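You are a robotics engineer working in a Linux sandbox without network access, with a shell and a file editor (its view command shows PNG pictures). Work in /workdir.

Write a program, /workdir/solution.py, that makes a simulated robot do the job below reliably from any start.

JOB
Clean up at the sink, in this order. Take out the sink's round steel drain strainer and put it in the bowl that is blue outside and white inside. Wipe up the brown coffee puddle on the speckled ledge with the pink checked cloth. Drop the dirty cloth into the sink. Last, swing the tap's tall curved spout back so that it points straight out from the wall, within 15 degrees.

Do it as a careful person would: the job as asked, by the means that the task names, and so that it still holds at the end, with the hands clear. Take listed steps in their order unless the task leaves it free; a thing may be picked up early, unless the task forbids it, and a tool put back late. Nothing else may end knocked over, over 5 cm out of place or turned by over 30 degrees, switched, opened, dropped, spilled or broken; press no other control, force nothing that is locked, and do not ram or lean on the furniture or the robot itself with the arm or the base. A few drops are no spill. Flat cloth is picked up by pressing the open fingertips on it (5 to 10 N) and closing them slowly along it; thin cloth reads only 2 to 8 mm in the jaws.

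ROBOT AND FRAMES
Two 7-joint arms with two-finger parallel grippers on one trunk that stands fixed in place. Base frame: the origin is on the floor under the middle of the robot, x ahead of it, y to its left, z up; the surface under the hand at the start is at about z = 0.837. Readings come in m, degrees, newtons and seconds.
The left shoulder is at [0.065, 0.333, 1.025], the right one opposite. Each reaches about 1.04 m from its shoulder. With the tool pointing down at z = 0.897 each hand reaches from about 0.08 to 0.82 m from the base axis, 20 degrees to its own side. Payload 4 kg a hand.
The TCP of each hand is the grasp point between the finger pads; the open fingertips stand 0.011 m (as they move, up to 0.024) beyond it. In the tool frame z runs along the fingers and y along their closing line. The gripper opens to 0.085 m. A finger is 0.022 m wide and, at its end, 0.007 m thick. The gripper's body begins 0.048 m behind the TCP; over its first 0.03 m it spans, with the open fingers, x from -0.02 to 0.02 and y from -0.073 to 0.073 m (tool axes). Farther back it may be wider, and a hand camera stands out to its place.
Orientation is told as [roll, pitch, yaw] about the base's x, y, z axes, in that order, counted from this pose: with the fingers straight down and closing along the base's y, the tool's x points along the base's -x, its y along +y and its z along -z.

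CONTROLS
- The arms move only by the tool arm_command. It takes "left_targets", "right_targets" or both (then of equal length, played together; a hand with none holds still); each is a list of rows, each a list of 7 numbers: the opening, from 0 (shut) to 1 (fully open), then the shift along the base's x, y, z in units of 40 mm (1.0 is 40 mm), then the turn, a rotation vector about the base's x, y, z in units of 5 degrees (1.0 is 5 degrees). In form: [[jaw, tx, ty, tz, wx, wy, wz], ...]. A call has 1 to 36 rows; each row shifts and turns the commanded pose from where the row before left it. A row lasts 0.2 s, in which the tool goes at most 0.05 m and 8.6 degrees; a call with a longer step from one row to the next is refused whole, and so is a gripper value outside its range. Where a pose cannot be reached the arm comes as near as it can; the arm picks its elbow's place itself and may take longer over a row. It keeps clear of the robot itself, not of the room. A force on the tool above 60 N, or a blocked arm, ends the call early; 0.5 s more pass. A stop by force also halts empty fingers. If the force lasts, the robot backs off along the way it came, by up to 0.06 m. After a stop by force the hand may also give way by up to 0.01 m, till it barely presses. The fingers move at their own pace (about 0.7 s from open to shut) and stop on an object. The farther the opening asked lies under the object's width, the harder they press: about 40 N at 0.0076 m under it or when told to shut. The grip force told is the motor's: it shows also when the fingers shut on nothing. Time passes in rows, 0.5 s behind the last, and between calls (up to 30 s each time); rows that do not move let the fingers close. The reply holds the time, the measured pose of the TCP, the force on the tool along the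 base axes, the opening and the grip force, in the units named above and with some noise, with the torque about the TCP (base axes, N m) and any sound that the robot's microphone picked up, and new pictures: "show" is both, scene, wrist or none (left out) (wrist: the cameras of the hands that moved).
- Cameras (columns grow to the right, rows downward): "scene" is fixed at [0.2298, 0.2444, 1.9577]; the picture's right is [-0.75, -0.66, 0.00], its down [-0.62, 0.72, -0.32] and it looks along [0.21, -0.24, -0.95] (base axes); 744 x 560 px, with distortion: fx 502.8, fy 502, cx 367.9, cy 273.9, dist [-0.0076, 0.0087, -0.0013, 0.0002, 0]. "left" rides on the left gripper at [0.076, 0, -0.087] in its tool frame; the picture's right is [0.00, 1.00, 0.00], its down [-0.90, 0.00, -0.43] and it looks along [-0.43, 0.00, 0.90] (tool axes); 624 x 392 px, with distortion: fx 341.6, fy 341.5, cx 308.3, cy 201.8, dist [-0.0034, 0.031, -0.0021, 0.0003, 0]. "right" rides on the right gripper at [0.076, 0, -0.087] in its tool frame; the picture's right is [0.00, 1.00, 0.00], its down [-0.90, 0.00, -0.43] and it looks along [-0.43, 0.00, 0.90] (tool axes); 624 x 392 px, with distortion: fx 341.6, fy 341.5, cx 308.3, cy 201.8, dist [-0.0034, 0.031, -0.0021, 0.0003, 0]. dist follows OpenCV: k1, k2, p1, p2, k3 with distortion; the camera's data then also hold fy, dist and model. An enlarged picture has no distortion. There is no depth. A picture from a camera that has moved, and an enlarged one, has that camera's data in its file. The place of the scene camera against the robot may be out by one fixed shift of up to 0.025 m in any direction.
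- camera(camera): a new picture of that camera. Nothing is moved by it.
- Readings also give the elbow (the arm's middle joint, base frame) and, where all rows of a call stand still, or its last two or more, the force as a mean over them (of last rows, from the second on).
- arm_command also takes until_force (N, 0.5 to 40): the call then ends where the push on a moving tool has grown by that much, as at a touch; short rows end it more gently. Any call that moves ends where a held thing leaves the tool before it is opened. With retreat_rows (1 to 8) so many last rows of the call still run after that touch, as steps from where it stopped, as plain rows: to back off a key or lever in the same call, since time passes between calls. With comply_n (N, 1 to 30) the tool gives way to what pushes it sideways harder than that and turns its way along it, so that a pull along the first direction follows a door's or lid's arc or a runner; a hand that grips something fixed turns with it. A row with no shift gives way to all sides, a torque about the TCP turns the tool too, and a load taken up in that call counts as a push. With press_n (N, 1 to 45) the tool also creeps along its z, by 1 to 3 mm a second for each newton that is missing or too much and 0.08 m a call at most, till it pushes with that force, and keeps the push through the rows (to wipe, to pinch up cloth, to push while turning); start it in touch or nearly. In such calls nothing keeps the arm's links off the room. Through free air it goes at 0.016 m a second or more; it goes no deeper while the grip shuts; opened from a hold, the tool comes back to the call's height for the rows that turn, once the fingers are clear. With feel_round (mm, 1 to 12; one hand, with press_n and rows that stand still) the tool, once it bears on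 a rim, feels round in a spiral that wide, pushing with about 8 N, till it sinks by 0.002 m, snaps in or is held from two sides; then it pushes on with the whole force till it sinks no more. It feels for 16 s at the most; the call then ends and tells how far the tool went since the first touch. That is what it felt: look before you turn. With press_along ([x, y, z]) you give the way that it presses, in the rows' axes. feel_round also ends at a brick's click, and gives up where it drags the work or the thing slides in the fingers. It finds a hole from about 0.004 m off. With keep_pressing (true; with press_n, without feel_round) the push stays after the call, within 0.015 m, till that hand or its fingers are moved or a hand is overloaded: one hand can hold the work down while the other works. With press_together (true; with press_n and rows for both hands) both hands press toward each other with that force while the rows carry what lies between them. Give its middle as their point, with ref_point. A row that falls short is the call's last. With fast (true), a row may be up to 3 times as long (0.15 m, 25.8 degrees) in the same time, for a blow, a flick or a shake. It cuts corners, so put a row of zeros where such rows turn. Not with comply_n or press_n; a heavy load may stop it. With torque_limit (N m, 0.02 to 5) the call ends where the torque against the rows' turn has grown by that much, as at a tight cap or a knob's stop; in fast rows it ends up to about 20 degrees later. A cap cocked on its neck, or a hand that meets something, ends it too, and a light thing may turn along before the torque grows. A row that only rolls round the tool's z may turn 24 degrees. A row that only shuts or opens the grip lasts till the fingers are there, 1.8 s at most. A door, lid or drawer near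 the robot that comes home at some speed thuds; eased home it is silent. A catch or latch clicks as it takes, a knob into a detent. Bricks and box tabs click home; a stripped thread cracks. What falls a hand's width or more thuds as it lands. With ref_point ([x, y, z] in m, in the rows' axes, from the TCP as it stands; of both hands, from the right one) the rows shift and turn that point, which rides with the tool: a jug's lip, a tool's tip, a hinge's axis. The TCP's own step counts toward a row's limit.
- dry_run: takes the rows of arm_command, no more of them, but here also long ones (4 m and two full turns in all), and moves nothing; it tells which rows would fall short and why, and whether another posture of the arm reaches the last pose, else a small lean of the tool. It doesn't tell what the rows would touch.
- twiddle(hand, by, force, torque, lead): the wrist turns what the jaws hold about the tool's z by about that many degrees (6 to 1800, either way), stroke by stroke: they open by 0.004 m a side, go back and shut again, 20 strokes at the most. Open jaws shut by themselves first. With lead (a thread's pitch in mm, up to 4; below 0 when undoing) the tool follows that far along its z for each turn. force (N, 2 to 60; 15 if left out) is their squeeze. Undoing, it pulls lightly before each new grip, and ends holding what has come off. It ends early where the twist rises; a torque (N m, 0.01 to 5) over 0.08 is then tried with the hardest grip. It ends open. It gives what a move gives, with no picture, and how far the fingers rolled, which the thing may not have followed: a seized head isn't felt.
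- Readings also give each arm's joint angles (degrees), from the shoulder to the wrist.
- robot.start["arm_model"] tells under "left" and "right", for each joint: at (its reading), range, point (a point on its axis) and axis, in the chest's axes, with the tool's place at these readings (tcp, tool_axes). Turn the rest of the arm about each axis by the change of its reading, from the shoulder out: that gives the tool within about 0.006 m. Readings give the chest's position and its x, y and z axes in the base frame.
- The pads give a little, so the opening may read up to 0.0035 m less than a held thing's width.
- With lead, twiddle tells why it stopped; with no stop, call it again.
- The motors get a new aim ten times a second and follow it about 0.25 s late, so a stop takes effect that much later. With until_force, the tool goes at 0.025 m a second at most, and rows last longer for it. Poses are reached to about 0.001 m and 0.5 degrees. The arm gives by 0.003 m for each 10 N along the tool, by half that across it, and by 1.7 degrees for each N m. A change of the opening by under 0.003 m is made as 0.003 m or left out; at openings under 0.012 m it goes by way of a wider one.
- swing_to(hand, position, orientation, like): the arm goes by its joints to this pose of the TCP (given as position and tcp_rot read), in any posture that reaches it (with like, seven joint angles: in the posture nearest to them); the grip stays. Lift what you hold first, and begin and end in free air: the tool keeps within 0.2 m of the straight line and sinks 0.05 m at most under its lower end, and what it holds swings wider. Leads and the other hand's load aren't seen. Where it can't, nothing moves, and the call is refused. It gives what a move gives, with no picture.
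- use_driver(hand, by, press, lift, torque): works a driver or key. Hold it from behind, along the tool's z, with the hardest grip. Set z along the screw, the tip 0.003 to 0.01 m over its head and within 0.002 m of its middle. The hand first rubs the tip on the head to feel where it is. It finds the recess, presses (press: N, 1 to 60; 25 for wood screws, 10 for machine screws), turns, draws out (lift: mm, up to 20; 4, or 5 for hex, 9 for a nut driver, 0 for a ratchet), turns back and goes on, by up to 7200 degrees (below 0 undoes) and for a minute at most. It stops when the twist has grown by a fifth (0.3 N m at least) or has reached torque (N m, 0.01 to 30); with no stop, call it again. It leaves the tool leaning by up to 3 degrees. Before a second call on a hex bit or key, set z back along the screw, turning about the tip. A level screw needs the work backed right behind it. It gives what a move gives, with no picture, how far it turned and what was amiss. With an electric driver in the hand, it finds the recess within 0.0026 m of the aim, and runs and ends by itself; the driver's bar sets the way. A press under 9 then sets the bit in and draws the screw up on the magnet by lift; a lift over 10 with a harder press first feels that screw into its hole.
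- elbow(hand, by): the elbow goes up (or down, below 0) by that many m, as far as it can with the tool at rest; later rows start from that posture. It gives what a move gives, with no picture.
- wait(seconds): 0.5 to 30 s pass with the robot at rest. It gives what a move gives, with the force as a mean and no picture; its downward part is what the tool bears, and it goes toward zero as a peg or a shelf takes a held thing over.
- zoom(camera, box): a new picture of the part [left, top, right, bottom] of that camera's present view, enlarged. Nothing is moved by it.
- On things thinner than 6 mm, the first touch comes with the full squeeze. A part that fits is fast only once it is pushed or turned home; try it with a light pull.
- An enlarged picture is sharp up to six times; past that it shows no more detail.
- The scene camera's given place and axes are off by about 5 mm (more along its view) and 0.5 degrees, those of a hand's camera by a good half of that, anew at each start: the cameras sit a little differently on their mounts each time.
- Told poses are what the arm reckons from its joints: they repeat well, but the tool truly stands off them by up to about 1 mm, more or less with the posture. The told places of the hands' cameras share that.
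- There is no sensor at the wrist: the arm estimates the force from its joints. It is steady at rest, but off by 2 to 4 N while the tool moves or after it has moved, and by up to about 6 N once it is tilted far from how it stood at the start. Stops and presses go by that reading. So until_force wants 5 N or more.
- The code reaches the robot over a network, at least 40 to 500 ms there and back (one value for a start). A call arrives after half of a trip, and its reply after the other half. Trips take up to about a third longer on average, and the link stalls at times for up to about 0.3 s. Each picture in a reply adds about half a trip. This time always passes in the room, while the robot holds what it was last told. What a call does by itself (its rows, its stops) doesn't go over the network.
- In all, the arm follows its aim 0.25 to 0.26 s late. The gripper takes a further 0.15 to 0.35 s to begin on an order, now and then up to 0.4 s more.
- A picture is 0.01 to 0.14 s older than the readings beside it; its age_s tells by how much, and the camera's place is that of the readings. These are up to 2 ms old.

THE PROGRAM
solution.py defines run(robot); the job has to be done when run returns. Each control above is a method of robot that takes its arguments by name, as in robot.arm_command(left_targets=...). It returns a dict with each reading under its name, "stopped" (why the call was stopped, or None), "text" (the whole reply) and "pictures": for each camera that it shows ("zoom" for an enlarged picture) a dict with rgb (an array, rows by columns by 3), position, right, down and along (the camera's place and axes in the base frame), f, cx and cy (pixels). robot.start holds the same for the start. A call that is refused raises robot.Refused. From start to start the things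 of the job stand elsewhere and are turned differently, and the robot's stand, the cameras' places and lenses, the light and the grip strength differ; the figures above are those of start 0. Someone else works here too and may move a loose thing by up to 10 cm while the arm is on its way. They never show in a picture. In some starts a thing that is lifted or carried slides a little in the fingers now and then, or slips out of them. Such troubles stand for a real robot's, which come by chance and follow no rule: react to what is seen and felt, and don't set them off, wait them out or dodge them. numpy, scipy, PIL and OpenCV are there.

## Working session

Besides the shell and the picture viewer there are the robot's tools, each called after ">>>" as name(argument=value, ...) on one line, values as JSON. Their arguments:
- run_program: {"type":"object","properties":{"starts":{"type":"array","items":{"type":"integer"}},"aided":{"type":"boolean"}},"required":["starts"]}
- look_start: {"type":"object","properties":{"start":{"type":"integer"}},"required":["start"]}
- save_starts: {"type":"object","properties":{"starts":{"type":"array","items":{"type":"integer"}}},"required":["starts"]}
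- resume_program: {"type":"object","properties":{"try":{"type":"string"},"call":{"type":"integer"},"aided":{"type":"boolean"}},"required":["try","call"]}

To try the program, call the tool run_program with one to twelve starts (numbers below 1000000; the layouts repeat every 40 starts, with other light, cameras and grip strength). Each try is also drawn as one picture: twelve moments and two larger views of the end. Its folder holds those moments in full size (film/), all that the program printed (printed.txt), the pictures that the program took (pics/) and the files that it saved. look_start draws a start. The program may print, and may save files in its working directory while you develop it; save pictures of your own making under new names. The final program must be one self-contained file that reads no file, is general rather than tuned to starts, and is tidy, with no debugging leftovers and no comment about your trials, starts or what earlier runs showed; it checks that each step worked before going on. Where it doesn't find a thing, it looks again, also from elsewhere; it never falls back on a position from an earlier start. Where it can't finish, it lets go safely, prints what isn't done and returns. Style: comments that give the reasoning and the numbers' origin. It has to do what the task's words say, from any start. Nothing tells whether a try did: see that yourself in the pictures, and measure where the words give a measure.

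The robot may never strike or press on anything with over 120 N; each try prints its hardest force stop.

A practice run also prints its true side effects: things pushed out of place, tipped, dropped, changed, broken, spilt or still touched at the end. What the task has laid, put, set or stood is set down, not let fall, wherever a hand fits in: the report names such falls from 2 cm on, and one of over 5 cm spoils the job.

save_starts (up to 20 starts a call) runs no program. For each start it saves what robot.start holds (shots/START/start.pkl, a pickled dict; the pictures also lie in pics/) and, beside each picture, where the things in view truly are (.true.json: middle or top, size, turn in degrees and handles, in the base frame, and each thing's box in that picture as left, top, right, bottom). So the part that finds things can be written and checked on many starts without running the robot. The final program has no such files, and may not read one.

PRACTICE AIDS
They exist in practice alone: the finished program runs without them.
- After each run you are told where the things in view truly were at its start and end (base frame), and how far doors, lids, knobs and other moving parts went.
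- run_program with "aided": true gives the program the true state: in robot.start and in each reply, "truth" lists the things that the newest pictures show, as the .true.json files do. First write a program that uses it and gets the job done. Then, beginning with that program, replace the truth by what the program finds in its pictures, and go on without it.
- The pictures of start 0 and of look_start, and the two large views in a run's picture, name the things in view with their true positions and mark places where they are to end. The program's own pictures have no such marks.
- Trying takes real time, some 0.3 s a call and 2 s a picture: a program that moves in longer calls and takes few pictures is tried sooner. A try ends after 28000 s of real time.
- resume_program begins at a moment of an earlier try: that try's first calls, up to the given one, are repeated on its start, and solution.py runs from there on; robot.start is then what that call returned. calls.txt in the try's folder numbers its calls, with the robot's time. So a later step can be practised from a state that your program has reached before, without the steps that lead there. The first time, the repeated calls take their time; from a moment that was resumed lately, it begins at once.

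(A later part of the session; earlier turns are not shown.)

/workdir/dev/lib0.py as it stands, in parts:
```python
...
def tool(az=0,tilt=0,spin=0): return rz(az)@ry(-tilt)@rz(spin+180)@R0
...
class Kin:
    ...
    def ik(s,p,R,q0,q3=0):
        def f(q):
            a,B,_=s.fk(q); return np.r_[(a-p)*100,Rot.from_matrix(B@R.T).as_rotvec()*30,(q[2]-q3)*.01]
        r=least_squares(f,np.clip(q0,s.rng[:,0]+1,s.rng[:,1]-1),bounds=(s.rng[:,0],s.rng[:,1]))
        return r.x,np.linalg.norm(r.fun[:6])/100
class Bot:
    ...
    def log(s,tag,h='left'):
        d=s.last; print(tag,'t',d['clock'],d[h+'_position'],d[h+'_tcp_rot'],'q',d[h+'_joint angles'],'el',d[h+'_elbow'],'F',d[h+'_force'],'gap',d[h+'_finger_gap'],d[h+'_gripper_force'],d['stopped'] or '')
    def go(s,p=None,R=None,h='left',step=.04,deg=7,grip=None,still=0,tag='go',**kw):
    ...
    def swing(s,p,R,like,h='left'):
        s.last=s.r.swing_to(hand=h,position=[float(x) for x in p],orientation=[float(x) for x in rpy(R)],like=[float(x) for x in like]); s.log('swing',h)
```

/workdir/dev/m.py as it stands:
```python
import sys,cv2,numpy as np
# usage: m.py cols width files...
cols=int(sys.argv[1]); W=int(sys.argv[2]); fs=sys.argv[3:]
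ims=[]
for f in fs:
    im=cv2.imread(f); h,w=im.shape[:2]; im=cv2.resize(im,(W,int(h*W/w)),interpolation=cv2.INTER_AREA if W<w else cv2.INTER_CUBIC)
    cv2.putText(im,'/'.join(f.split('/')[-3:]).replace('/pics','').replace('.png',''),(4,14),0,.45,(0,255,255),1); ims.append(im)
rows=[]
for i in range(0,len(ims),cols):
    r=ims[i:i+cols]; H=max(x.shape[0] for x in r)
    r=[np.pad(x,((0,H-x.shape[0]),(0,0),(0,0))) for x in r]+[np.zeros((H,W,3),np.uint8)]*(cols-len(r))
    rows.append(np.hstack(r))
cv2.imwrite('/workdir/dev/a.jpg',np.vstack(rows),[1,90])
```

View /workdir/dev/a.jpg

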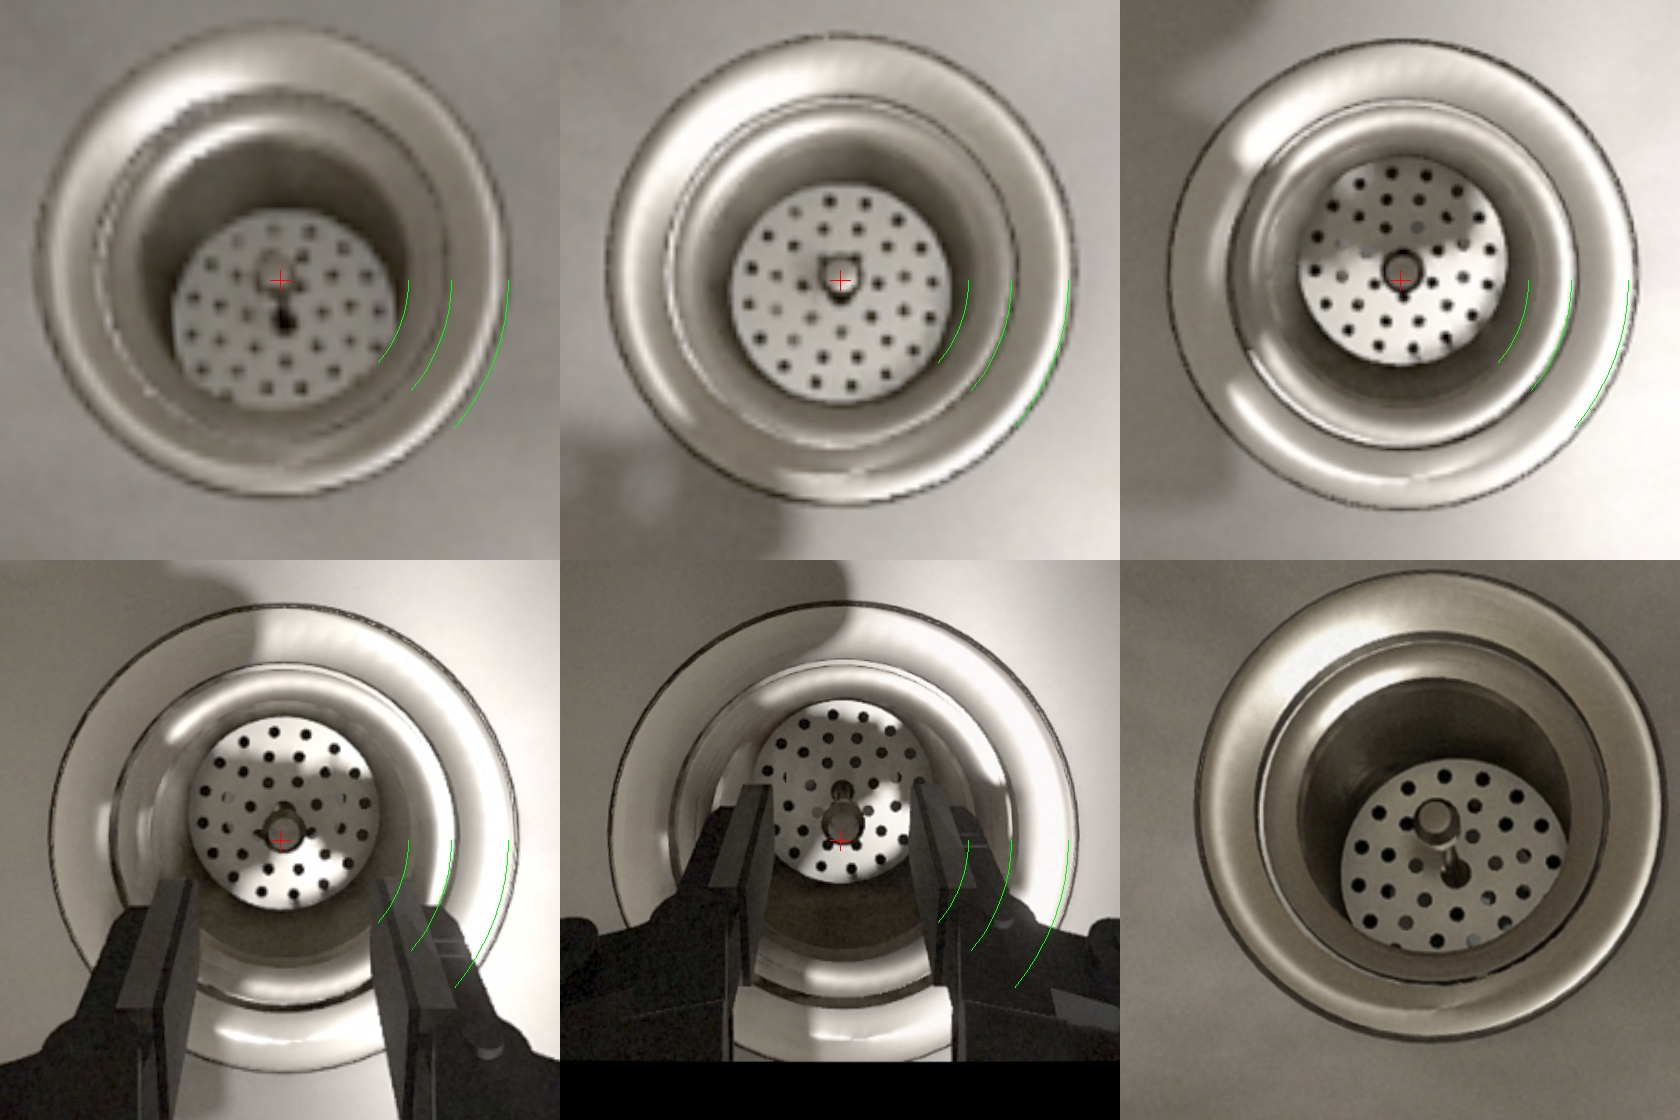

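```bash
cd /workdir; cat dev/lib0.py > solution.py; cat >> solution.py <<'E'
def azi(p): return np.degrees(np.arctan2(p[1]-.33,p[0]-.06))
def run(robot):
    b=Bot(robot); T={t['name']:t for t in robot.start['truth']}
    S=np.array(T['sink strainer']['centre'])
    K=Kin(robot.start,'left'); KR=Kin(robot.start,'right')
    p=np.array([.30,-.62,1.25]); q,_=KR.ik(p,tool(-30,0),[0,10,0,70,0,90,0]); print(q)
    b.swing(p,tool(-30,0),q,'right')
    p=np.array([.42,.22,1.15]); q,_=K.ik(p,tool(0,0),[10,10,0,70,0,90,0])
    b.swing(p,tool(0,0),q)
    az=azi(S)
    b.go([S[0]-.1,S[1],.95],tool(az,20),grip=.3)
    b.go([S[0]-.015,S[1],.70],tool(az,15),still=2)
    b.go([S[0]-.003,S[1],.67],tool(az,15),still=2)
    b.go([S[0]-.003,S[1],.636],tool(az,15),step=.01,until_force=8,show='wrist')
    b.go(grip=0,show='wrist')
    b.go([S[0]-.003,S[1],.70],step=.01,show='wrist')
    b.go([S[0]-.08,S[1]-.02,.93],show='both')
    B=np.array(T['cereal bowl']['centre']); az=azi(B)
    b.go([B[0],B[1],.99],tool(az,15),show='both',still=2)
    for t in b.last['truth']:
        if t['name']=='cereal bowl': B=np.array(t['centre'])
        if 'strainer' in t['name']: print(t)
    b.go([B[0],B[1],.91],tool(az,15),step=.02,show='wrist')
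    b.go([B[0],B[1],.86],tool(az,15),step=.005,until_force=6,show='wrist')
    for t in b.last['truth']:
        if 'strainer' in t['name']: print(t)
    b.go(grip=.3)
    b.go([B[0],B[1],1.0],show='both')
    C=np.array(T['checked cloth']['centre'])
    b.go([C[0]-.01,C[1],.98],tool(0,0),grip=1,show='both')
    b.go([C[0]-.01,C[1],.885],tool(0,0),show='wrist')
    b.go([C[0]-.01,C[1],.84],tool(0,0),step=.005,until_force=6,show='wrist')
    rows=[[1,0,0,0,0,0,0]]*4+[[g,0,0,0,0,0,0] for g in np.linspace(.95,0,16)]+[[0,0,0,0,0,0,0]]*3
    b.last=robot.arm_command(left_targets=rows,press_n=8,show='both'); b.grip['left']=0; b.log('pinch'); print(b.last['text'][-400:])
    b.go([C[0]-.01,C[1],.92],step=.01,show='both')
    b.go([C[0]-.01,C[1],1.02],step=.02,show='both')
    for t in b.last['truth']:
        if 'cloth' in t['name']: print(t)
E
```

```text
(no output)
```

>>> run_program(starts=[17], aided=true)

```text
start 17: the program ran to its end; ended at 60 s after 20 calls; force stops 0; side effects: cloth is still touched; cloth was laid on the spill, not wiped over it; picture: runs/006_start17/film.png
truly, at the start (base frame, m): sink strainer middle [0.843, 0.251, 0.62], turned -78.0 degrees; cereal bowl middle [0.387, -0.17, 0.871], turned 156.0 degrees; checked cloth middle [0.612, 0.163, 0.847], its own corners [[0.541, 0.113, 0.848], [0.537, 0.195, 0.842], [0.537, 0.197, 0.855], [0.534, 0.13, 0.852]], 19% lying open; sink top [0.839, 0.254, 0.643], turned -90.0 degrees; tap spout middle [1.049, 0.253, 1.075], turned to 45.0 degrees (shut 0.0, open 60.0)
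truly, at the end (base frame, m): sink strainer middle [0.389, -0.172, 0.863], turned -127.0 degrees; cereal bowl middle [0.387, -0.17, 0.871], turned 156.0 degrees; checked cloth middle [0.61, 0.164, 1.002], its own corners [[0.55, 0.13, 0.989], [0.541, 0.182, 0.995], [0.542, 0.191, 1.004], [0.541, 0.134, 1.001]], 11% lying open; sink top [0.839, 0.254, 0.643], turned -90.0 degrees; tap spout middle [1.049, 0.253, 1.075], turned to 45.0 degrees (shut 0.0, open 60.0); tap nozzle middle [0.928, 0.151, 1.048], turned to -0.0 degrees (shut 0.0, open 28.0); mug middle [0.338, -0.744, 0.884], turned 70.0 degrees; sponge middle [0.34, -0.641, 0.853]; tap lever middle [1.009, 0.256, 0.96], turned to 0.0 degrees (shut 0.0, open 90.0); sink plug middle [0.455, -0.641, 0.851], turned -90.0 degrees; tap hose middle [1.006, 0.22, 1.183], turned to -0.0 degrees (shut 0.0, open 22.0)
truly, parts that move: tap spout turns from 0 (shut) to 60 (open) degrees: 45 at the start, 45 to 45 on the way, 45 at the end; tap nozzle turns from 0 (shut) to 28 (open) degrees: -0 at the start, -0 to -0 on the way, -0 at the end; tap lever turns from 0 (shut) to 90 (open) degrees: 0 at the start, 0 to 0 on the way, 0 at the end; tap hose turns from 0 (shut) to 22 (open) degrees: -0 at the start, -0 to -0 on the way, -0 at the end; top counter drawer slides from 0 (shut) to 380 (open) mm: 0 at the start, 0 to 0 on the way, 0 at the end
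4, -0.4, 0.9] gap 0.0108 22.2 stopped in row 9 (left hand): the force on the tool changed by as much as was asked; the commanded pose now lies on the row's line, as far along as the tool got
{'name': 'sink strainer', 'centre': [0.389, -0.172, 0.864], 'size': [0.086, 0.086, 0.037], 'yaw': -128.0, 'tilt': 1, 'foot_top_z': [0.845, 0.882]}
go t 40.6 [0.387, -0.1699, 0.8786] [0.1, 14.9, 122.9] q [49.3, 38.9, -12.2, 86.2, 11.8, 41.1, -8.6] el [0.236, 0.134, 1.353] F [0.4, -0.4, 0.5] gap 0.0256 0.1 
go t 42.2 [0.3867, -0.1694, 1.0003] [0.1, 14.9, 122.9] q [48.3, 31.7, -14.2, 75.0, 9.3, 59.4, -6.1] el [0.21, 0.1699, 1.3841] F [0.3, -0.4, -0.7] gap 0.0256 0.0 
go t 45.0 [0.6028, 0.1624, 0.98] [0.4, -0.1, -179.7] q [17.6, 38.2, 1.7, 63.9, -1.5, 78.0, -16.3] el [0.31, 0.2559, 1.3549] F [0.8, -0.7, 0.6] gap 0.0852 0.0 
go t 46.5 [0.6014, 0.1627, 0.8849] [-0.2, 0.0, 179.7] q [17.9, 42.7, 1.6, 73.7, -1.0, 63.7, -16.0] el [0.333, 0.2469, 1.3342] F [-0.4, -1.5, 0.4] gap 0.0852 0.1 
go t 48.9 [0.6023, 0.1619, 0.8564] [-0.1, 0.0, -179.8] q [18.0, 44.7, 1.6, 75.5, -1.2, 59.9, -16.5] el [0.3431, 0.2439, 1.324] F [0.3, -1.6, 3.2] gap 0.0852 0.1 stopped in row 8 (left hand): the force on the tool changed by as much as was asked; the commanded pose now lies on the row's line, as far along as the tool got
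pinch t 55.5 [0.6033, 0.1616, 0.8687] [0.2, 0.4, -179.7] q [17.9, 43.7, 1.6, 75.0, -1.3, 61.0, -16.4] el [0.3381, 0.2461, 1.329] F [0.3, -0.7, 7.7] gap 0.0208 20.1 
orce: [-0.55, -0.52, -0.73]
right_ft_torque: [0.08, -0.08, -0.04]
right_finger_gap: 0.0852
right_gripper_force: 0.1
right_joint angles: [-48.2, 11.9, 3.4, 55.1, -0.8, 113.1, 21.4]
right_elbow: [0.1139, -0.3989, 1.4359]
left joints allow a turn about the tool's z of: [230.0, -190.0]
chest position: [-0.0001, -0.0, 1.0247]
chest axes: [[1.0, 0.0, 0.0001], [0.0, 1.0, 0.0001], [-0.0001, -0.0001, 1.0]]
go t 57.5 [0.601, 0.1642, 0.916] [0.0, 0.0, -179.7] q [17.8, 40.7, 1.6, 71.3, -1.2, 68.0, -16.4] el [0.3229, 0.2511, 1.3439] F [0.5, 0.0, -1.7] gap 0.0204 19.6 
go t 59.6 [0.6017, 0.1633, 1.0197] [0.0, -0.1, -179.7] q [17.8, 37.1, 1.8, 58.6, -1.1, 84.4, -16.6] el [0.3031, 0.2569, 1.3598] F [-0.1, -0.4, 1.1] gap 0.0204 19.5 
{'name': 'checked cloth', 'centre': [0.609, 0.164, 1.002], 'corners': [[0.66, 0.209, 0.993], [0.55, 0.204, 0.993], [0.541, 0.134, 1.002], [0.671, 0.115, 0.993]], 'top_z': 1.032, 'own_corners': [[0.549, 0.13, 0.989], [0.541, 0.182, 0.995], [0.542, 0.191, 1.004], [0.541, 0.134, 1.002]], 'lies_open': 0.11}
```

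```bash
cd /workdir; R=$(ls -d runs/* | tail -1); cat $R/printed.txt; python3 dev/m.py 5 400 $(ls $R/pics/*.png | grep -v 000_)
```

```text
[-5.06552044e+01  1.19810879e+01  1.57392775e-16  5.49527631e+01
 -5.20825460e-02  1.13069816e+02  2.06138762e+01]
swing t 6.8 [0.2997, -0.62, 1.25] [0.0, -0.1, 150.1] q [-48.3, 11.9, 3.4, 55.1, -0.8, 113.1, 21.4] el [0.1139, -0.3989, 1.4359] F [-0.6, -0.8, -1.0] gap 0.0852 0.0 
swing t 16.2 [0.4195, 0.2196, 1.15] [-0.2, 0.2, 179.8] q [19.3, 8.3, 2.8, 78.3, -0.2, 93.2, -16.4] el [0.1199, 0.3148, 1.4411] F [-1.0, 0.6, 1.7] gap 0.0852 0.0 
go t 19.0 [0.744, 0.2512, 0.9499] [0.3, 19.5, 174.4] q [6.5, 42.6, 0.2, 64.6, -0.3, 53.3, -0.6] el [0.3441, 0.303, 1.335] F [1.1, -1.1, -1.0] gap 0.0256 0.0 
go t 21.5 [0.8273, 0.2511, 0.6999] [-0.2, 15.4, 174.1] q [6.1, 74.8, 0.8, 41.1, -0.7, 48.7, 0.3] el [0.4639, 0.2921, 1.1349] F [1.7, 0.7, 0.8] gap 0.0256 0.0 
go t 22.8 [0.8406, 0.2507, 0.6703] [0.2, 14.9, 174.2] q [5.8, 80.8, 0.7, 32.0, -1.1, 52.2, 0.6] el [0.474, 0.293, 1.092] F [0.5, -1.1, 0.8] gap 0.0256 0.1 
go t 24.8 [0.8402, 0.2509, 0.6363] [0.2, 14.9, 174.2] q [5.8, 84.3, 0.7, 30.3, -1.1, 50.5, 0.6] el [0.4769, 0.293, 1.0659] F [-0.2, 0.1, 0.3] gap 0.0256 0.0 
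go t 26.2 [0.8399, 0.2508, 0.6355] [0.1, 14.9, 174.7] q [5.9, 84.4, 0.9, 30.3, -1.2, 50.4, 0.0] el [0.4771, 0.2919, 1.0662] F [-0.2, 0.2, -0.2] gap 0.0108 22.2 
go t 28.4 [0.8401, 0.2512, 0.7004] [0.2, 14.9, 174.7] q [5.8, 77.9, 0.8, 33.3, -1.0, 53.9, 0.0] el [0.4701, 0.294, 1.113] F [1.1, -0.5, -1.7] gap 0.0108 21.4 
go t 30.7 [0.7628, 0.2315, 0.9294] [0.2, 14.8, 174.7] q [8.5, 50.1, 0.8, 52.0, -0.1, 63.1, -2.7] el [0.3801, 0.288, 1.294] F [0.8, 0.0, -1.4] gap 0.0108 22.4 
go t 34.8 [0.3875, -0.1708, 0.9902] [-0.2, 15.3, 122.9] q [48.6, 32.0, -13.9, 76.3, 9.6, 57.4, -6.5] el [0.211, 0.1671, 1.3821] F [-0.2, 1.9, -0.6] gap 0.0108 22.5 
{'name': 'sink strainer', 'centre': [0.389, -0.173, 0.975], 'size': [0.086, 0.086, 0.037], 'yaw': -128.0, 'tilt': 0, 'foot_top_z': [0.956, 0.994]}
go t 36.6 [0.3871, -0.1701, 0.9094] [-0.2, 15.1, 123.4] q [49.3, 36.5, -12.4, 84.2, 11.3, 45.2, -8.7] el [0.2271, 0.1449, 1.364] F [-0.5, -0.2, 0.7] gap 0.0108 21.7 
go t 39.2 [0.387, -0.1699, 0.8786] [0.1, 14.9, 122.9] q [49.3, 38.9, -12.2, 86.2, 11.8, 41.1, -8.6] el [0.236, 0.134, 1.353] F [0.4, -0.4, 0.9] gap 0.0108 22.2 stopped in row 9 (left hand): the force on the tool changed by as much as was asked; the commanded pose now lies on the row's line, as far along as the tool got
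{'name': 'sink strainer', 'centre': [0.389, -0.172, 0.864], 'size': [0.086, 0.086, 0.037], 'yaw': -128.0, 'tilt': 1, 'foot_top_z': [0.845, 0.882]}
go t 40.6 [0.387, -0.1699, 0.8786] [0.1, 14.9, 122.9] q [49.3, 38.9, -12.2, 86.2, 11.8, 41.1, -8.6] el [0.236, 0.134, 1.353] F [0.4, -0.4, 0.5] gap 0.0256 0.1 
go t 42.2 [0.3867, -0.1694, 1.0003] [0.1, 14.9, 122.9] q [48.3, 31.7, -14.2, 75.0, 9.3, 59.4, -6.1] el [0.21, 0.1699, 1.3841] F [0.3, -0.4, -0.7] gap 0.0256 0.0 
go t 45.0 [0.6028, 0.1624, 0.98] [0.4, -0.1, -179.7] q [17.6, 38.2, 1.7, 63.9, -1.5, 78.0, -16.3] el [0.31, 0.2559, 1.3549] F [0.8, -0.7, 0.6] gap 0.0852 0.0 
go t 46.5 [0.6014, 0.1627, 0.8849] [-0.2, 0.0, 179.7] q [17.9, 42.7, 1.6, 73.7, -1.0, 63.7, -16.0] el [0.333, 0.2469, 1.3342] F [-0.4, -1.5, 0.4] gap 0.0852 0.1 
go t 48.9 [0.6023, 0.1619, 0.8564] [-0.1, 0.0, -179.8] q [18.0, 44.7, 1.6, 75.5, -1.2, 59.9, -16.5] el [0.3431, 0.2439, 1.324] F [0.3, -1.6, 3.2] gap 0.0852 0.1 stopped in row 8 (left hand): the force on the tool changed by as much as was asked; the commanded pose now lies on the row's line, as far along as the tool got
pinch t 55.5 [0.6033, 0.1616, 0.8687] [0.2, 0.4, -179.7] q [17.9, 43.7, 1.6, 75.0, -1.3, 61.0, -16.4] el [0.3381, 0.2461, 1.329] F [0.3, -0.7, 7.7] gap 0.0208 20.1 
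orce: [-0.55, -0.52, -0.73]
right_ft_torque: [0.08, -0.08, -0.04]
right_finger_gap: 0.0852
right_gripper_force: 0.1
right_joint angles: [-48.2, 11.9, 3.4, 55.1, -0.8, 113.1, 21.4]
right_elbow: [0.1139, -0.3989, 1.4359]
left joints allow a turn about the tool's z of: [230.0, -190.0]
chest position: [-0.0001, -0.0, 1.0247]
chest axes: [[1.0, 0.0, 0.0001], [0.0, 1.0, 0.0001], [-0.0001, -0.0001, 1.0]]
go t 57.5 [0.601, 0.1642, 0.916] [0.0, 0.0, -179.7] q [17.8, 40.7, 1.6, 71.3, -1.2, 68.0, -16.4] el [0.3229, 0.2511, 1.3439] F [0.5, 0.0, -1.7] gap 0.0204 19.6 
go t 59.6 [0.6017, 0.1633, 1.0197] [0.0, -0.1, -179.7] q [17.8, 37.1, 1.8, 58.6, -1.1, 84.4, -16.6] el [0.3031, 0.2569, 1.3598] F [-0.1, -0.4, 1.1] gap 0.0204 19.5 
{'name': 'checked cloth', 'centre': [0.609, 0.164, 1.002], 'corners': [[0.66, 0.209, 0.993], [0.55, 0.204, 0.993], [0.541, 0.134, 1.002], [0.671, 0.115, 0.993]], 'top_z': 1.032, 'own_corners': [[0.549, 0.13, 0.989], [0.541, 0.182, 0.995], [0.542, 0.191, 1.004], [0.541, 0.134, 1.002]], 'lies_open': 0.11}
```

View /workdir/dev/a.jpg

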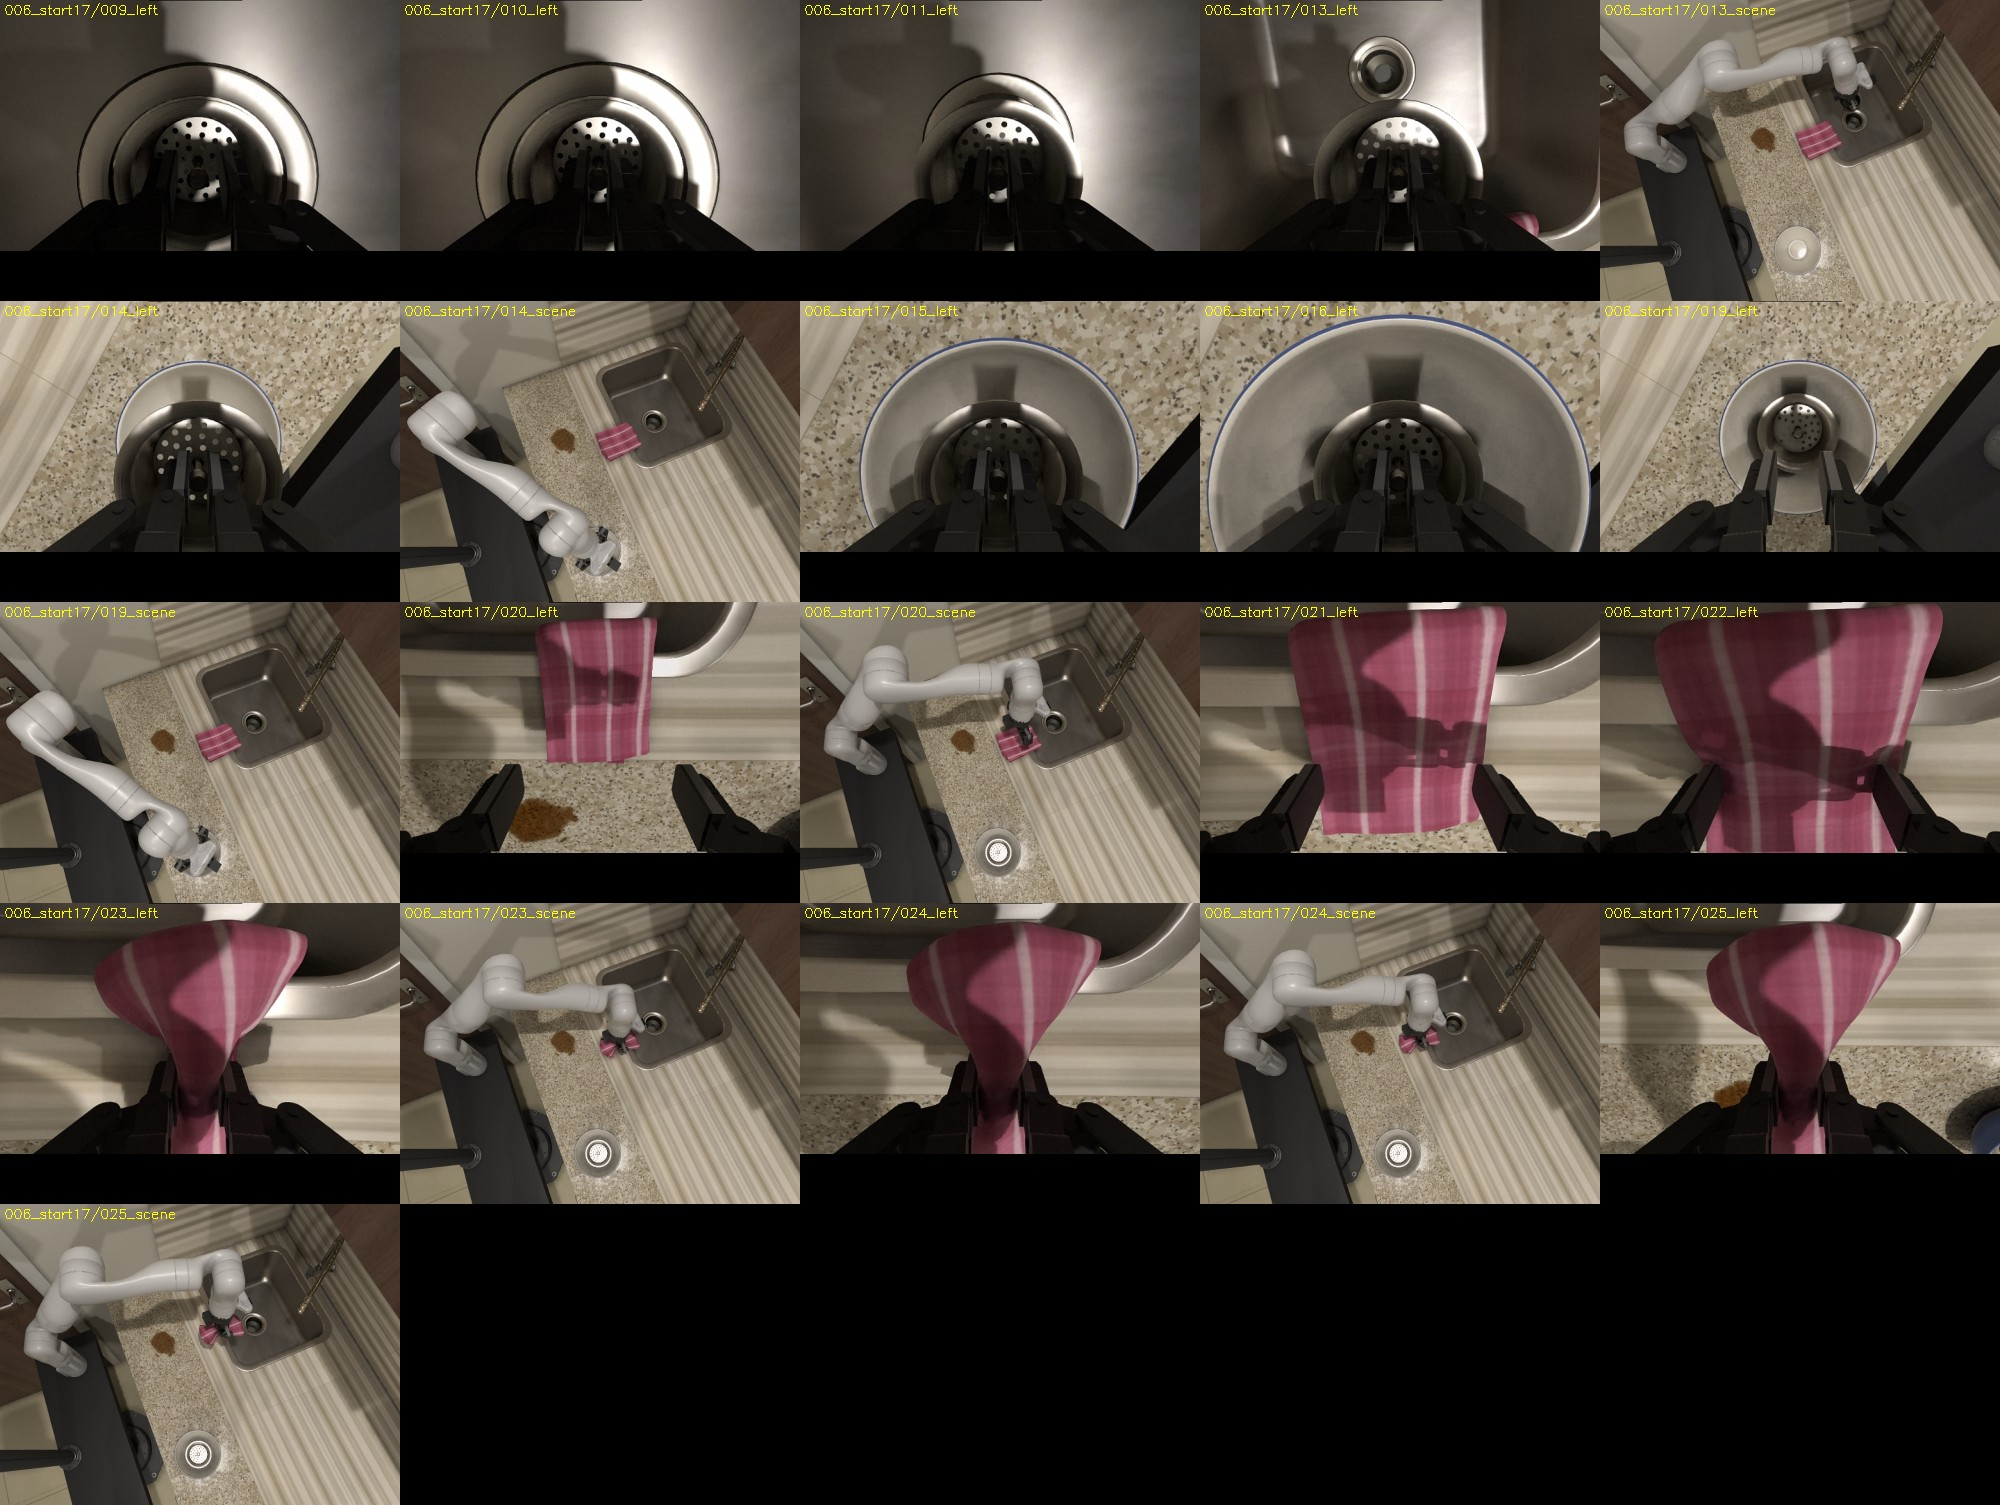

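```bash
cd /workdir
cat dev/lib0.py > solution.py; cat >> solution.py <<'E'
def run(robot):
    b=Bot(robot); b.grip['left']=0
    P=np.array([.839-.42,.254,0])
    def tr(w):
        for t in b.last['truth']:
            if w in t['name']: print(t)
    b.go([P[0],P[1]-.085,.92],tool(0,0))
    b.go([P[0],P[1]-.085,.84],tool(0,0),step=.005,until_force=6)
    rows=[[0,0,0,0,0,0,0]]*2+[[0,0,.3,0,0,0,0]]*14
    b.last=robot.arm_command(left_targets=rows,press_n=8); b.log('wipe'); tr('cloth')
    b.go([P[0]+.1,P[1]+.08,1.0],show='both'); tr('cloth')
E
```

```text
(no output)
```

>>> resume_program(try="006_start17", call=20, aided=true)

```text
start 17: the program ran to its end; ended at 71 s after 4 calls; force stops 0; side effects: cloth is still touched; picture: runs/007_start17/film.png
truly, at the start (base frame, m): sink strainer middle [0.843, 0.251, 0.62], turned -78.0 degrees; cereal bowl middle [0.387, -0.17, 0.871], turned 156.0 degrees; checked cloth middle [0.612, 0.163, 0.847], its own corners [[0.541, 0.113, 0.848], [0.537, 0.195, 0.842], [0.537, 0.197, 0.855], [0.534, 0.13, 0.852]], 19% lying open; sink top [0.839, 0.254, 0.643], turned -90.0 degrees; tap spout middle [1.049, 0.253, 1.075], turned to 45.0 degrees (shut 0.0, open 60.0)
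truly, at the end (base frame, m): sink strainer middle [0.389, -0.172, 0.863], turned -127.0 degrees; cereal bowl middle [0.387, -0.17, 0.871], turned 156.0 degrees; checked cloth middle [0.526, 0.336, 0.979], its own corners [[0.465, 0.304, 0.966], [0.458, 0.354, 0.971], [0.459, 0.363, 0.981], [0.457, 0.307, 0.978]], 11% lying open; sink top [0.839, 0.254, 0.643], turned -90.0 degrees; tap spout middle [1.049, 0.253, 1.075], turned to 45.0 degrees (shut 0.0, open 60.0); mug middle [0.338, -0.744, 0.884], turned 70.0 degrees; sponge middle [0.34, -0.641, 0.853]; sink plug middle [0.455, -0.641, 0.851], turned -90.0 degrees
truly, parts that move: tap spout turns from 0 (shut) to 60 (open) degrees: 45 at the start, 45 to 45 on the way, 45 at the end; tap nozzle turns from 0 (shut) to 28 (open) degrees: -0 at the start, -0 to -0 on the way, -0 at the end; tap lever turns from 0 (shut) to 90 (open) degrees: 0 at the start, 0 to 0 on the way, 0 at the end; tap hose turns from 0 (shut) to 22 (open) degrees: -0 at the start, -0 to -0 on the way, -0 at the end; top counter drawer slides from 0 (shut) to 380 (open) mm: 0 at the start, 0 to 0 on the way, 0 at the end; right sink cupboard door turns from 0 (shut) to 100 (open) degrees: 0 at the start, 0 to 0 on the way, 0 at the end; left sink cupboard door turns from 0 (shut) to 80 (open) degrees: 0 at the start, 0 to 0 on the way, 0 at the end
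go t 61.7 [0.4193, 0.1689, 0.9203] [-0.4, 0.2, 179.9] q [24.2, 20.0, 0.0, 107.3, 0.5, 52.7, -24.5] el [0.193, 0.2759, 1.42] F [1.3, 0.3, 1.2] gap 0.0204 19.8 
go t 65.0 [0.4199, 0.1684, 0.8705] [0.1, 0.2, 179.9] q [23.8, 24.8, -0.3, 111.5, 0.2, 43.6, -24.1] el [0.2228, 0.2641, 1.4069] F [0.3, -0.8, 3.7] gap 0.0204 19.6 stopped in row 13 (left hand): the force on the tool changed by as much as was asked; the commanded pose now lies on the row's line, as far along as the tool got
wipe t 68.8 [0.4202, 0.335, 0.8691] [0.3, 0.3, 179.8] q [-0.6, 21.4, 1.0, 117.9, -1.1, 40.5, 2.5] el [0.213, 0.337, 1.417] F [0.2, -3.6, 9.3] gap 0.0208 19.7 
{'name': 'checked cloth', 'centre': [0.428, 0.334, 0.854], 'corners': [[0.483, 0.377, 0.848], [0.371, 0.378, 0.846], [0.359, 0.305, 0.853], [0.488, 0.283, 0.847]], 'top_z': 0.881, 'own_corners': [[0.369, 0.299, 0.846], [0.359, 0.353, 0.846], [0.36, 0.362, 0.855], [0.359, 0.305, 0.853]], 'lies_open': 0.12}
go t 70.5 [0.5185, 0.3359, 0.9973] [0.1, 0.0, 179.8] q [0.2, 22.7, 1.6, 87.0, -0.8, 70.3, 1.8] el [0.2228, 0.3351, 1.4131] F [-0.7, -0.6, 0.0] gap 0.0204 19.2 
{'name': 'checked cloth', 'centre': [0.526, 0.336, 0.979], 'corners': [[0.577, 0.381, 0.969], [0.467, 0.376, 0.969], [0.458, 0.307, 0.978], [0.588, 0.288, 0.968]], 'top_z': 1.01, 'own_corners': [[0.466, 0.303, 0.967], [0.458, 0.354, 0.972], [0.459, 0.363, 0.981], [0.458, 0.307, 0.978]], 'lies_open': 0.11}
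```

```bash
cd /workdir; R=$(ls -d runs/* | tail -1); ls $R/pics | tail; python3 dev/m.py 2 744 $(ls $R/pics/*.png | tail -2)
```

```text
029_left.json
029_left.png
029_scene.json
029_scene.png
034_left.json
034_left.png
034_scene.json
034_scene.png
```

View /workdir/dev/a.jpg

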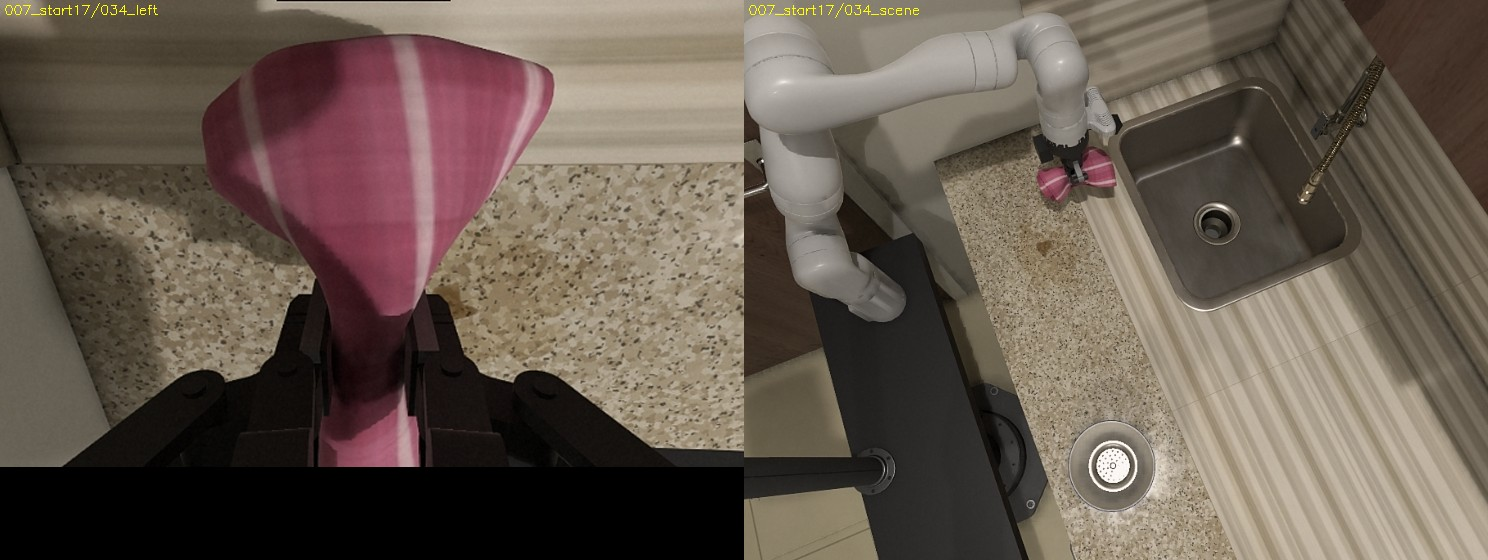

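```bash
cd /workdir; cat dev/lib0.py > solution.py; cat >> solution.py <<'E'
import time
def proj(c,p):
    d=np.asarray(p)-c['position']
    return np.array([c['cx']+c['f']*(d@c['right'])/(d@c['along']), c['cy']+c['f']*(d@c['down'])/(d@c['along'])])
def run(robot):
    b=Bot(robot); b.grip['left']=0
    P=np.array([.839-.42,.254,.837]); c=robot.start['pictures']['scene']
    def zoom():
        u,v=proj(c,P); robot.zoom(camera='scene',box=[int(u-80),int(v-60),int(u+80),int(v+60)])
    def tr(w):
        for t in b.last['truth']:
            if w in t['name']: print(t)
    zoom()
    b.go([P[0]-.025,P[1]-.075,.885],tool(0,0))
    b.go([P[0]-.025,P[1]-.075,.84],tool(0,0),step=.005,until_force=6)
    rows=[[0,0,.375,0,0,0,0]]*10+[[0,.31,0,0,0,0,0]]*2+[[0,0,-.375,0,0,0,0]]*10+[[0,.31,0,0,0,0,0]]*2+[[0,0,.375,0,0,0,0]]*10
    b.last=robot.arm_command(left_targets=rows,press_n=9); b.log('wipe')
    b.go([P[0]+.2,P[1]+.08,.96]); zoom()
    S=np.array([.839,.254,.643])
    b.go([S[0]-.03,S[1]+.04,.93],tool(0,15))
    b.go([S[0]-.02,S[1]+.04,.70],tool(0,15),show='wrist')
    b.go(grip=1,still=2,show='wrist')
    b.go([S[0]-.1,S[1]+.04,.93],tool(0,20),show='both'); tr('cloth')
    b.go([S[0]-.14,S[1]+.04,1.0],tool(0,80),show='wrist')
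    b.go([S[0]-.10,S[1]-.15,1.05],tool(0,90),show='wrist'); tr('tap')
    b.go([S[0]-.10,S[1]+.0,1.05],tool(0,100),show='wrist'); tr('tap')
E
```

```text
(no output)
```

>>> resume_program(try="006_start17", call=20, aided=true)

```text
start 17: the program ran to its end; ended at 88 s after 13 calls; force stops 0; side effects: none; picture: runs/008_start17/film.png
truly, at the start (base frame, m): sink strainer middle [0.843, 0.251, 0.62], turned -78.0 degrees; cereal bowl middle [0.387, -0.17, 0.871], turned 156.0 degrees; checked cloth middle [0.612, 0.163, 0.847], its own corners [[0.541, 0.113, 0.848], [0.537, 0.195, 0.842], [0.537, 0.197, 0.855], [0.534, 0.13, 0.852]], 19% lying open; sink top [0.839, 0.254, 0.643], turned -90.0 degrees; tap spout middle [1.049, 0.253, 1.075], turned to 45.0 degrees (shut 0.0, open 60.0)
truly, at the end (base frame, m): sink strainer middle [0.389, -0.172, 0.863], turned -127.0 degrees; cereal bowl middle [0.387, -0.17, 0.871], turned 156.0 degrees; checked cloth middle [0.831, 0.293, 0.656], its own corners [[0.765, 0.251, 0.649], [0.762, 0.317, 0.647], [0.758, 0.324, 0.664], [0.756, 0.26, 0.655]], 16% lying open; sink top [0.839, 0.254, 0.643], turned -90.0 degrees; tap spout middle [1.049, 0.253, 1.075], turned to 45.0 degrees (shut 0.0, open 60.0); tap nozzle middle [0.928, 0.151, 1.048], turned to -0.0 degrees (shut 0.0, open 28.0); tap lever middle [1.009, 0.256, 0.96], turned to 0.0 degrees (shut 0.0, open 90.0); tap hose middle [1.006, 0.22, 1.183], turned to -0.0 degrees (shut 0.0, open 22.0); mug middle [0.338, -0.744, 0.884], turned 70.0 degrees; sponge middle [0.34, -0.641, 0.853]; sink plug middle [0.455, -0.641, 0.851], turned -90.0 degrees
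truly, parts that move: tap spout turns from 0 (shut) to 60 (open) degrees: 45 at the start, 45 to 45 on the way, 45 at the end; tap nozzle turns from 0 (shut) to 28 (open) degrees: -0 at the start, -0 to -0 on the way, -0 at the end; tap lever turns from 0 (shut) to 90 (open) degrees: 0 at the start, 0 to 0 on the way, 0 at the end; tap hose turns from 0 (shut) to 22 (open) degrees: -0 at the start, -0 to -0 on the way, -0 at the end; left sink cupboard door turns from 0 (shut) to 80 (open) degrees: 0 at the start, 0 to 0 on the way, 0 at the end
, 0.9299] [0.1, 19.8, 179.9] q [4.7, 42.1, 2.5, 69.5, -1.0, 48.7, -2.5] el [0.342, 0.3121, 1.337] F [0.8, -0.2, -0.9] gap 0.0852 0.1 
{'name': 'checked cloth', 'centre': [0.831, 0.293, 0.656], 'corners': [[0.894, 0.242, 0.652], [0.887, 0.342, 0.648], [0.763, 0.343, 0.662], [0.772, 0.236, 0.647]], 'top_z': 0.679, 'own_corners': [[0.765, 0.251, 0.649], [0.762, 0.317, 0.647], [0.758, 0.324, 0.664], [0.756, 0.26, 0.655]], 'lies_open': 0.16}
go t 84.4 [0.6988, 0.294, 1.0006] [0.5, 79.9, -179.5] q [14.6, 37.6, 11.8, 128.1, -4.2, -64.5, -6.3] el [0.311, 0.27, 1.3571] F [3.0, 1.0, -1.0] gap 0.0852 0.1 
go t 86.3 [0.7392, 0.1037, 1.0489] [-117.3, 89.8, 62.8] q [37.5, 43.8, 9.0, 109.5, -34.8, -64.1, 9.9] el [0.2951, 0.1559, 1.328] F [2.0, 2.8, -1.5] gap 0.0852 0.0 
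{'name': 'tap spout', 'centre': [1.049, 0.253, 1.075], 'handles': [[1.05, 0.254, 1.061]], 'moves': 'turns', 'axis': [0.0, 0.0, 1.0], 'pivot': [1.05, 0.254, 0.981], 'now': 45.0, 'shut_open': [0.0, 60.0]}
{'name': 'tap nozzle', 'centre': [0.928, 0.151, 1.048], 'handles': [[0.914, 0.139, 0.982]], 'moves': 'turns', 'axis': [-0.71, 0.71, 0.0], 'pivot': [0.965, 0.186, 1.183], 'now': -0.0, 'shut_open': [0.0, 28.0]}
{'name': 'tap hose', 'centre': [1.006, 0.22, 1.183], 'moves': 'turns', 'axis': [-0.71, 0.71, 0.0], 'pivot': [1.042, 0.248, 1.155], 'now': -0.0, 'shut_open': [0.0, 22.0]}
{'name': 'tap lever', 'centre': [1.009, 0.256, 0.96], 'handles': [[1.007, 0.256, 0.983]], 'moves': 'turns', 'axis': [1.0, 0.0, 0.0], 'pivot': [1.01, 0.256, 0.951], 'now': 0.0, 'shut_open': [0.0, 90.0]}
go t 87.9 [0.7394, 0.2537, 1.0506] [178.7, 79.9, -1.2] q [22.1, 49.1, 15.0, 119.6, -13.9, -85.6, -8.4] el [0.3579, 0.2148, 1.2989] F [3.1, 3.2, -0.9] gap 0.0852 0.0 
{'name': 'tap spout', 'centre': [1.049, 0.253, 1.075], 'handles': [[1.05, 0.254, 1.061]], 'moves': 'turns', 'axis': [0.0, 0.0, 1.0], 'pivot': [1.05, 0.254, 0.981], 'now': 45.0, 'shut_open': [0.0, 60.0]}
{'name': 'tap nozzle', 'centre': [0.928, 0.151, 1.048], 'handles': [[0.914, 0.139, 0.982]], 'moves': 'turns', 'axis': [-0.71, 0.71, 0.0], 'pivot': [0.965, 0.186, 1.183], 'now': -0.0, 'shut_open': [0.0, 28.0]}
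{'name': 'tap lever', 'centre': [1.009, 0.256, 0.96], 'handles': [[1.007, 0.256, 0.983]], 'moves': 'turns', 'axis': [1.0, 0.0, 0.0], 'pivot': [1.01, 0.256, 0.951], 'now': 0.0, 'shut_open': [0.0, 90.0]}
{'name': 'tap hose', 'centre': [1.006, 0.22, 1.183], 'moves': 'turns', 'axis': [-0.71, 0.71, 0.0], 'pivot': [1.042, 0.248, 1.155], 'now': -0.0, 'shut_open': [0.0, 22.0]}
```

```bash
cd /workdir; R=$(ls -d runs/* | tail -1); cut -c1-330 $R/printed.txt | head -8; python3 dev/m.py 3 624 $(ls $R/pics/*.png | tail -9)
```

```text
go t 62.1 [0.3938, 0.1792, 0.8845] [-0.2, 0.4, 179.9] q [24.3, 20.3, -0.2, 115.6, 0.6, 43.8, -24.7] el [0.195, 0.2749, 1.42] F [1.5, -0.2, 1.0] gap 0.0204 19.8 
go t 63.8 [0.3942, 0.1788, 0.8709] [-0.2, 0.3, 179.9] q [24.3, 21.9, -0.2, 116.4, 0.6, 41.5, -24.7] el [0.2048, 0.2701, 1.4149] F [-2.2, 0.7, 2.4] gap 0.0204 19.6 stopped in row 5 (left hand): the force on the tool changed by as much as was asked; the commanded pose now lies on the row's line, as far along as the tool got
wipe t 71.3 [0.4447, 0.326, 0.8685] [0.2, 0.2, 179.7] q [0.9, 23.9, 1.0, 113.5, -0.9, 42.3, 0.9] el [0.231, 0.333, 1.409] F [0.7, -5.5, 10.7] gap 0.0208 19.9 
go t 73.0 [0.618, 0.3363, 0.9552] [-0.2, -0.2, 179.9] q [0.4, 37.9, 2.1, 69.1, -1.1, 73.2, 1.7] el [0.3188, 0.3341, 1.3571] F [0.1, -0.6, -1.6] gap 0.0204 19.2 
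go t 74.9 [0.8093, 0.2939, 0.9314] [0.1, 15.0, -179.9] q [3.7, 57.8, 2.9, 35.6, -1.9, 71.7, -2.2] el [0.4159, 0.312, 1.2489] F [-1.0, 1.4, -0.9] gap 0.0204 19.0 
go t 77.0 [0.8188, 0.2941, 0.6996] [0.1, 15.0, -179.9] q [3.7, 73.0, 2.5, 45.2, -2.3, 46.8, -2.0] el [0.4619, 0.3091, 1.1471] F [0.8, 0.3, -0.8] gap 0.0204 19.1 
go t 79.1 [0.819, 0.2946, 0.6994] [-0.1, 15.2, 179.8] q [3.8, 73.0, 2.6, 45.4, -2.1, 46.5, -1.9] el [0.4621, 0.309, 1.148] F [0.5, 0.5, -0.8] gap 0.0852 0.1 
go t 81.3 [0.7384, 0.294, 0.9299] [0.1, 19.8, 179.9] q [4.7, 42.1, 2.5, 69.5, -1.0, 48.7, -2.5] el [0.342, 0.3121, 1.337] F [0.8, -0.2, -0.9] gap 0.0852 0.1 
```

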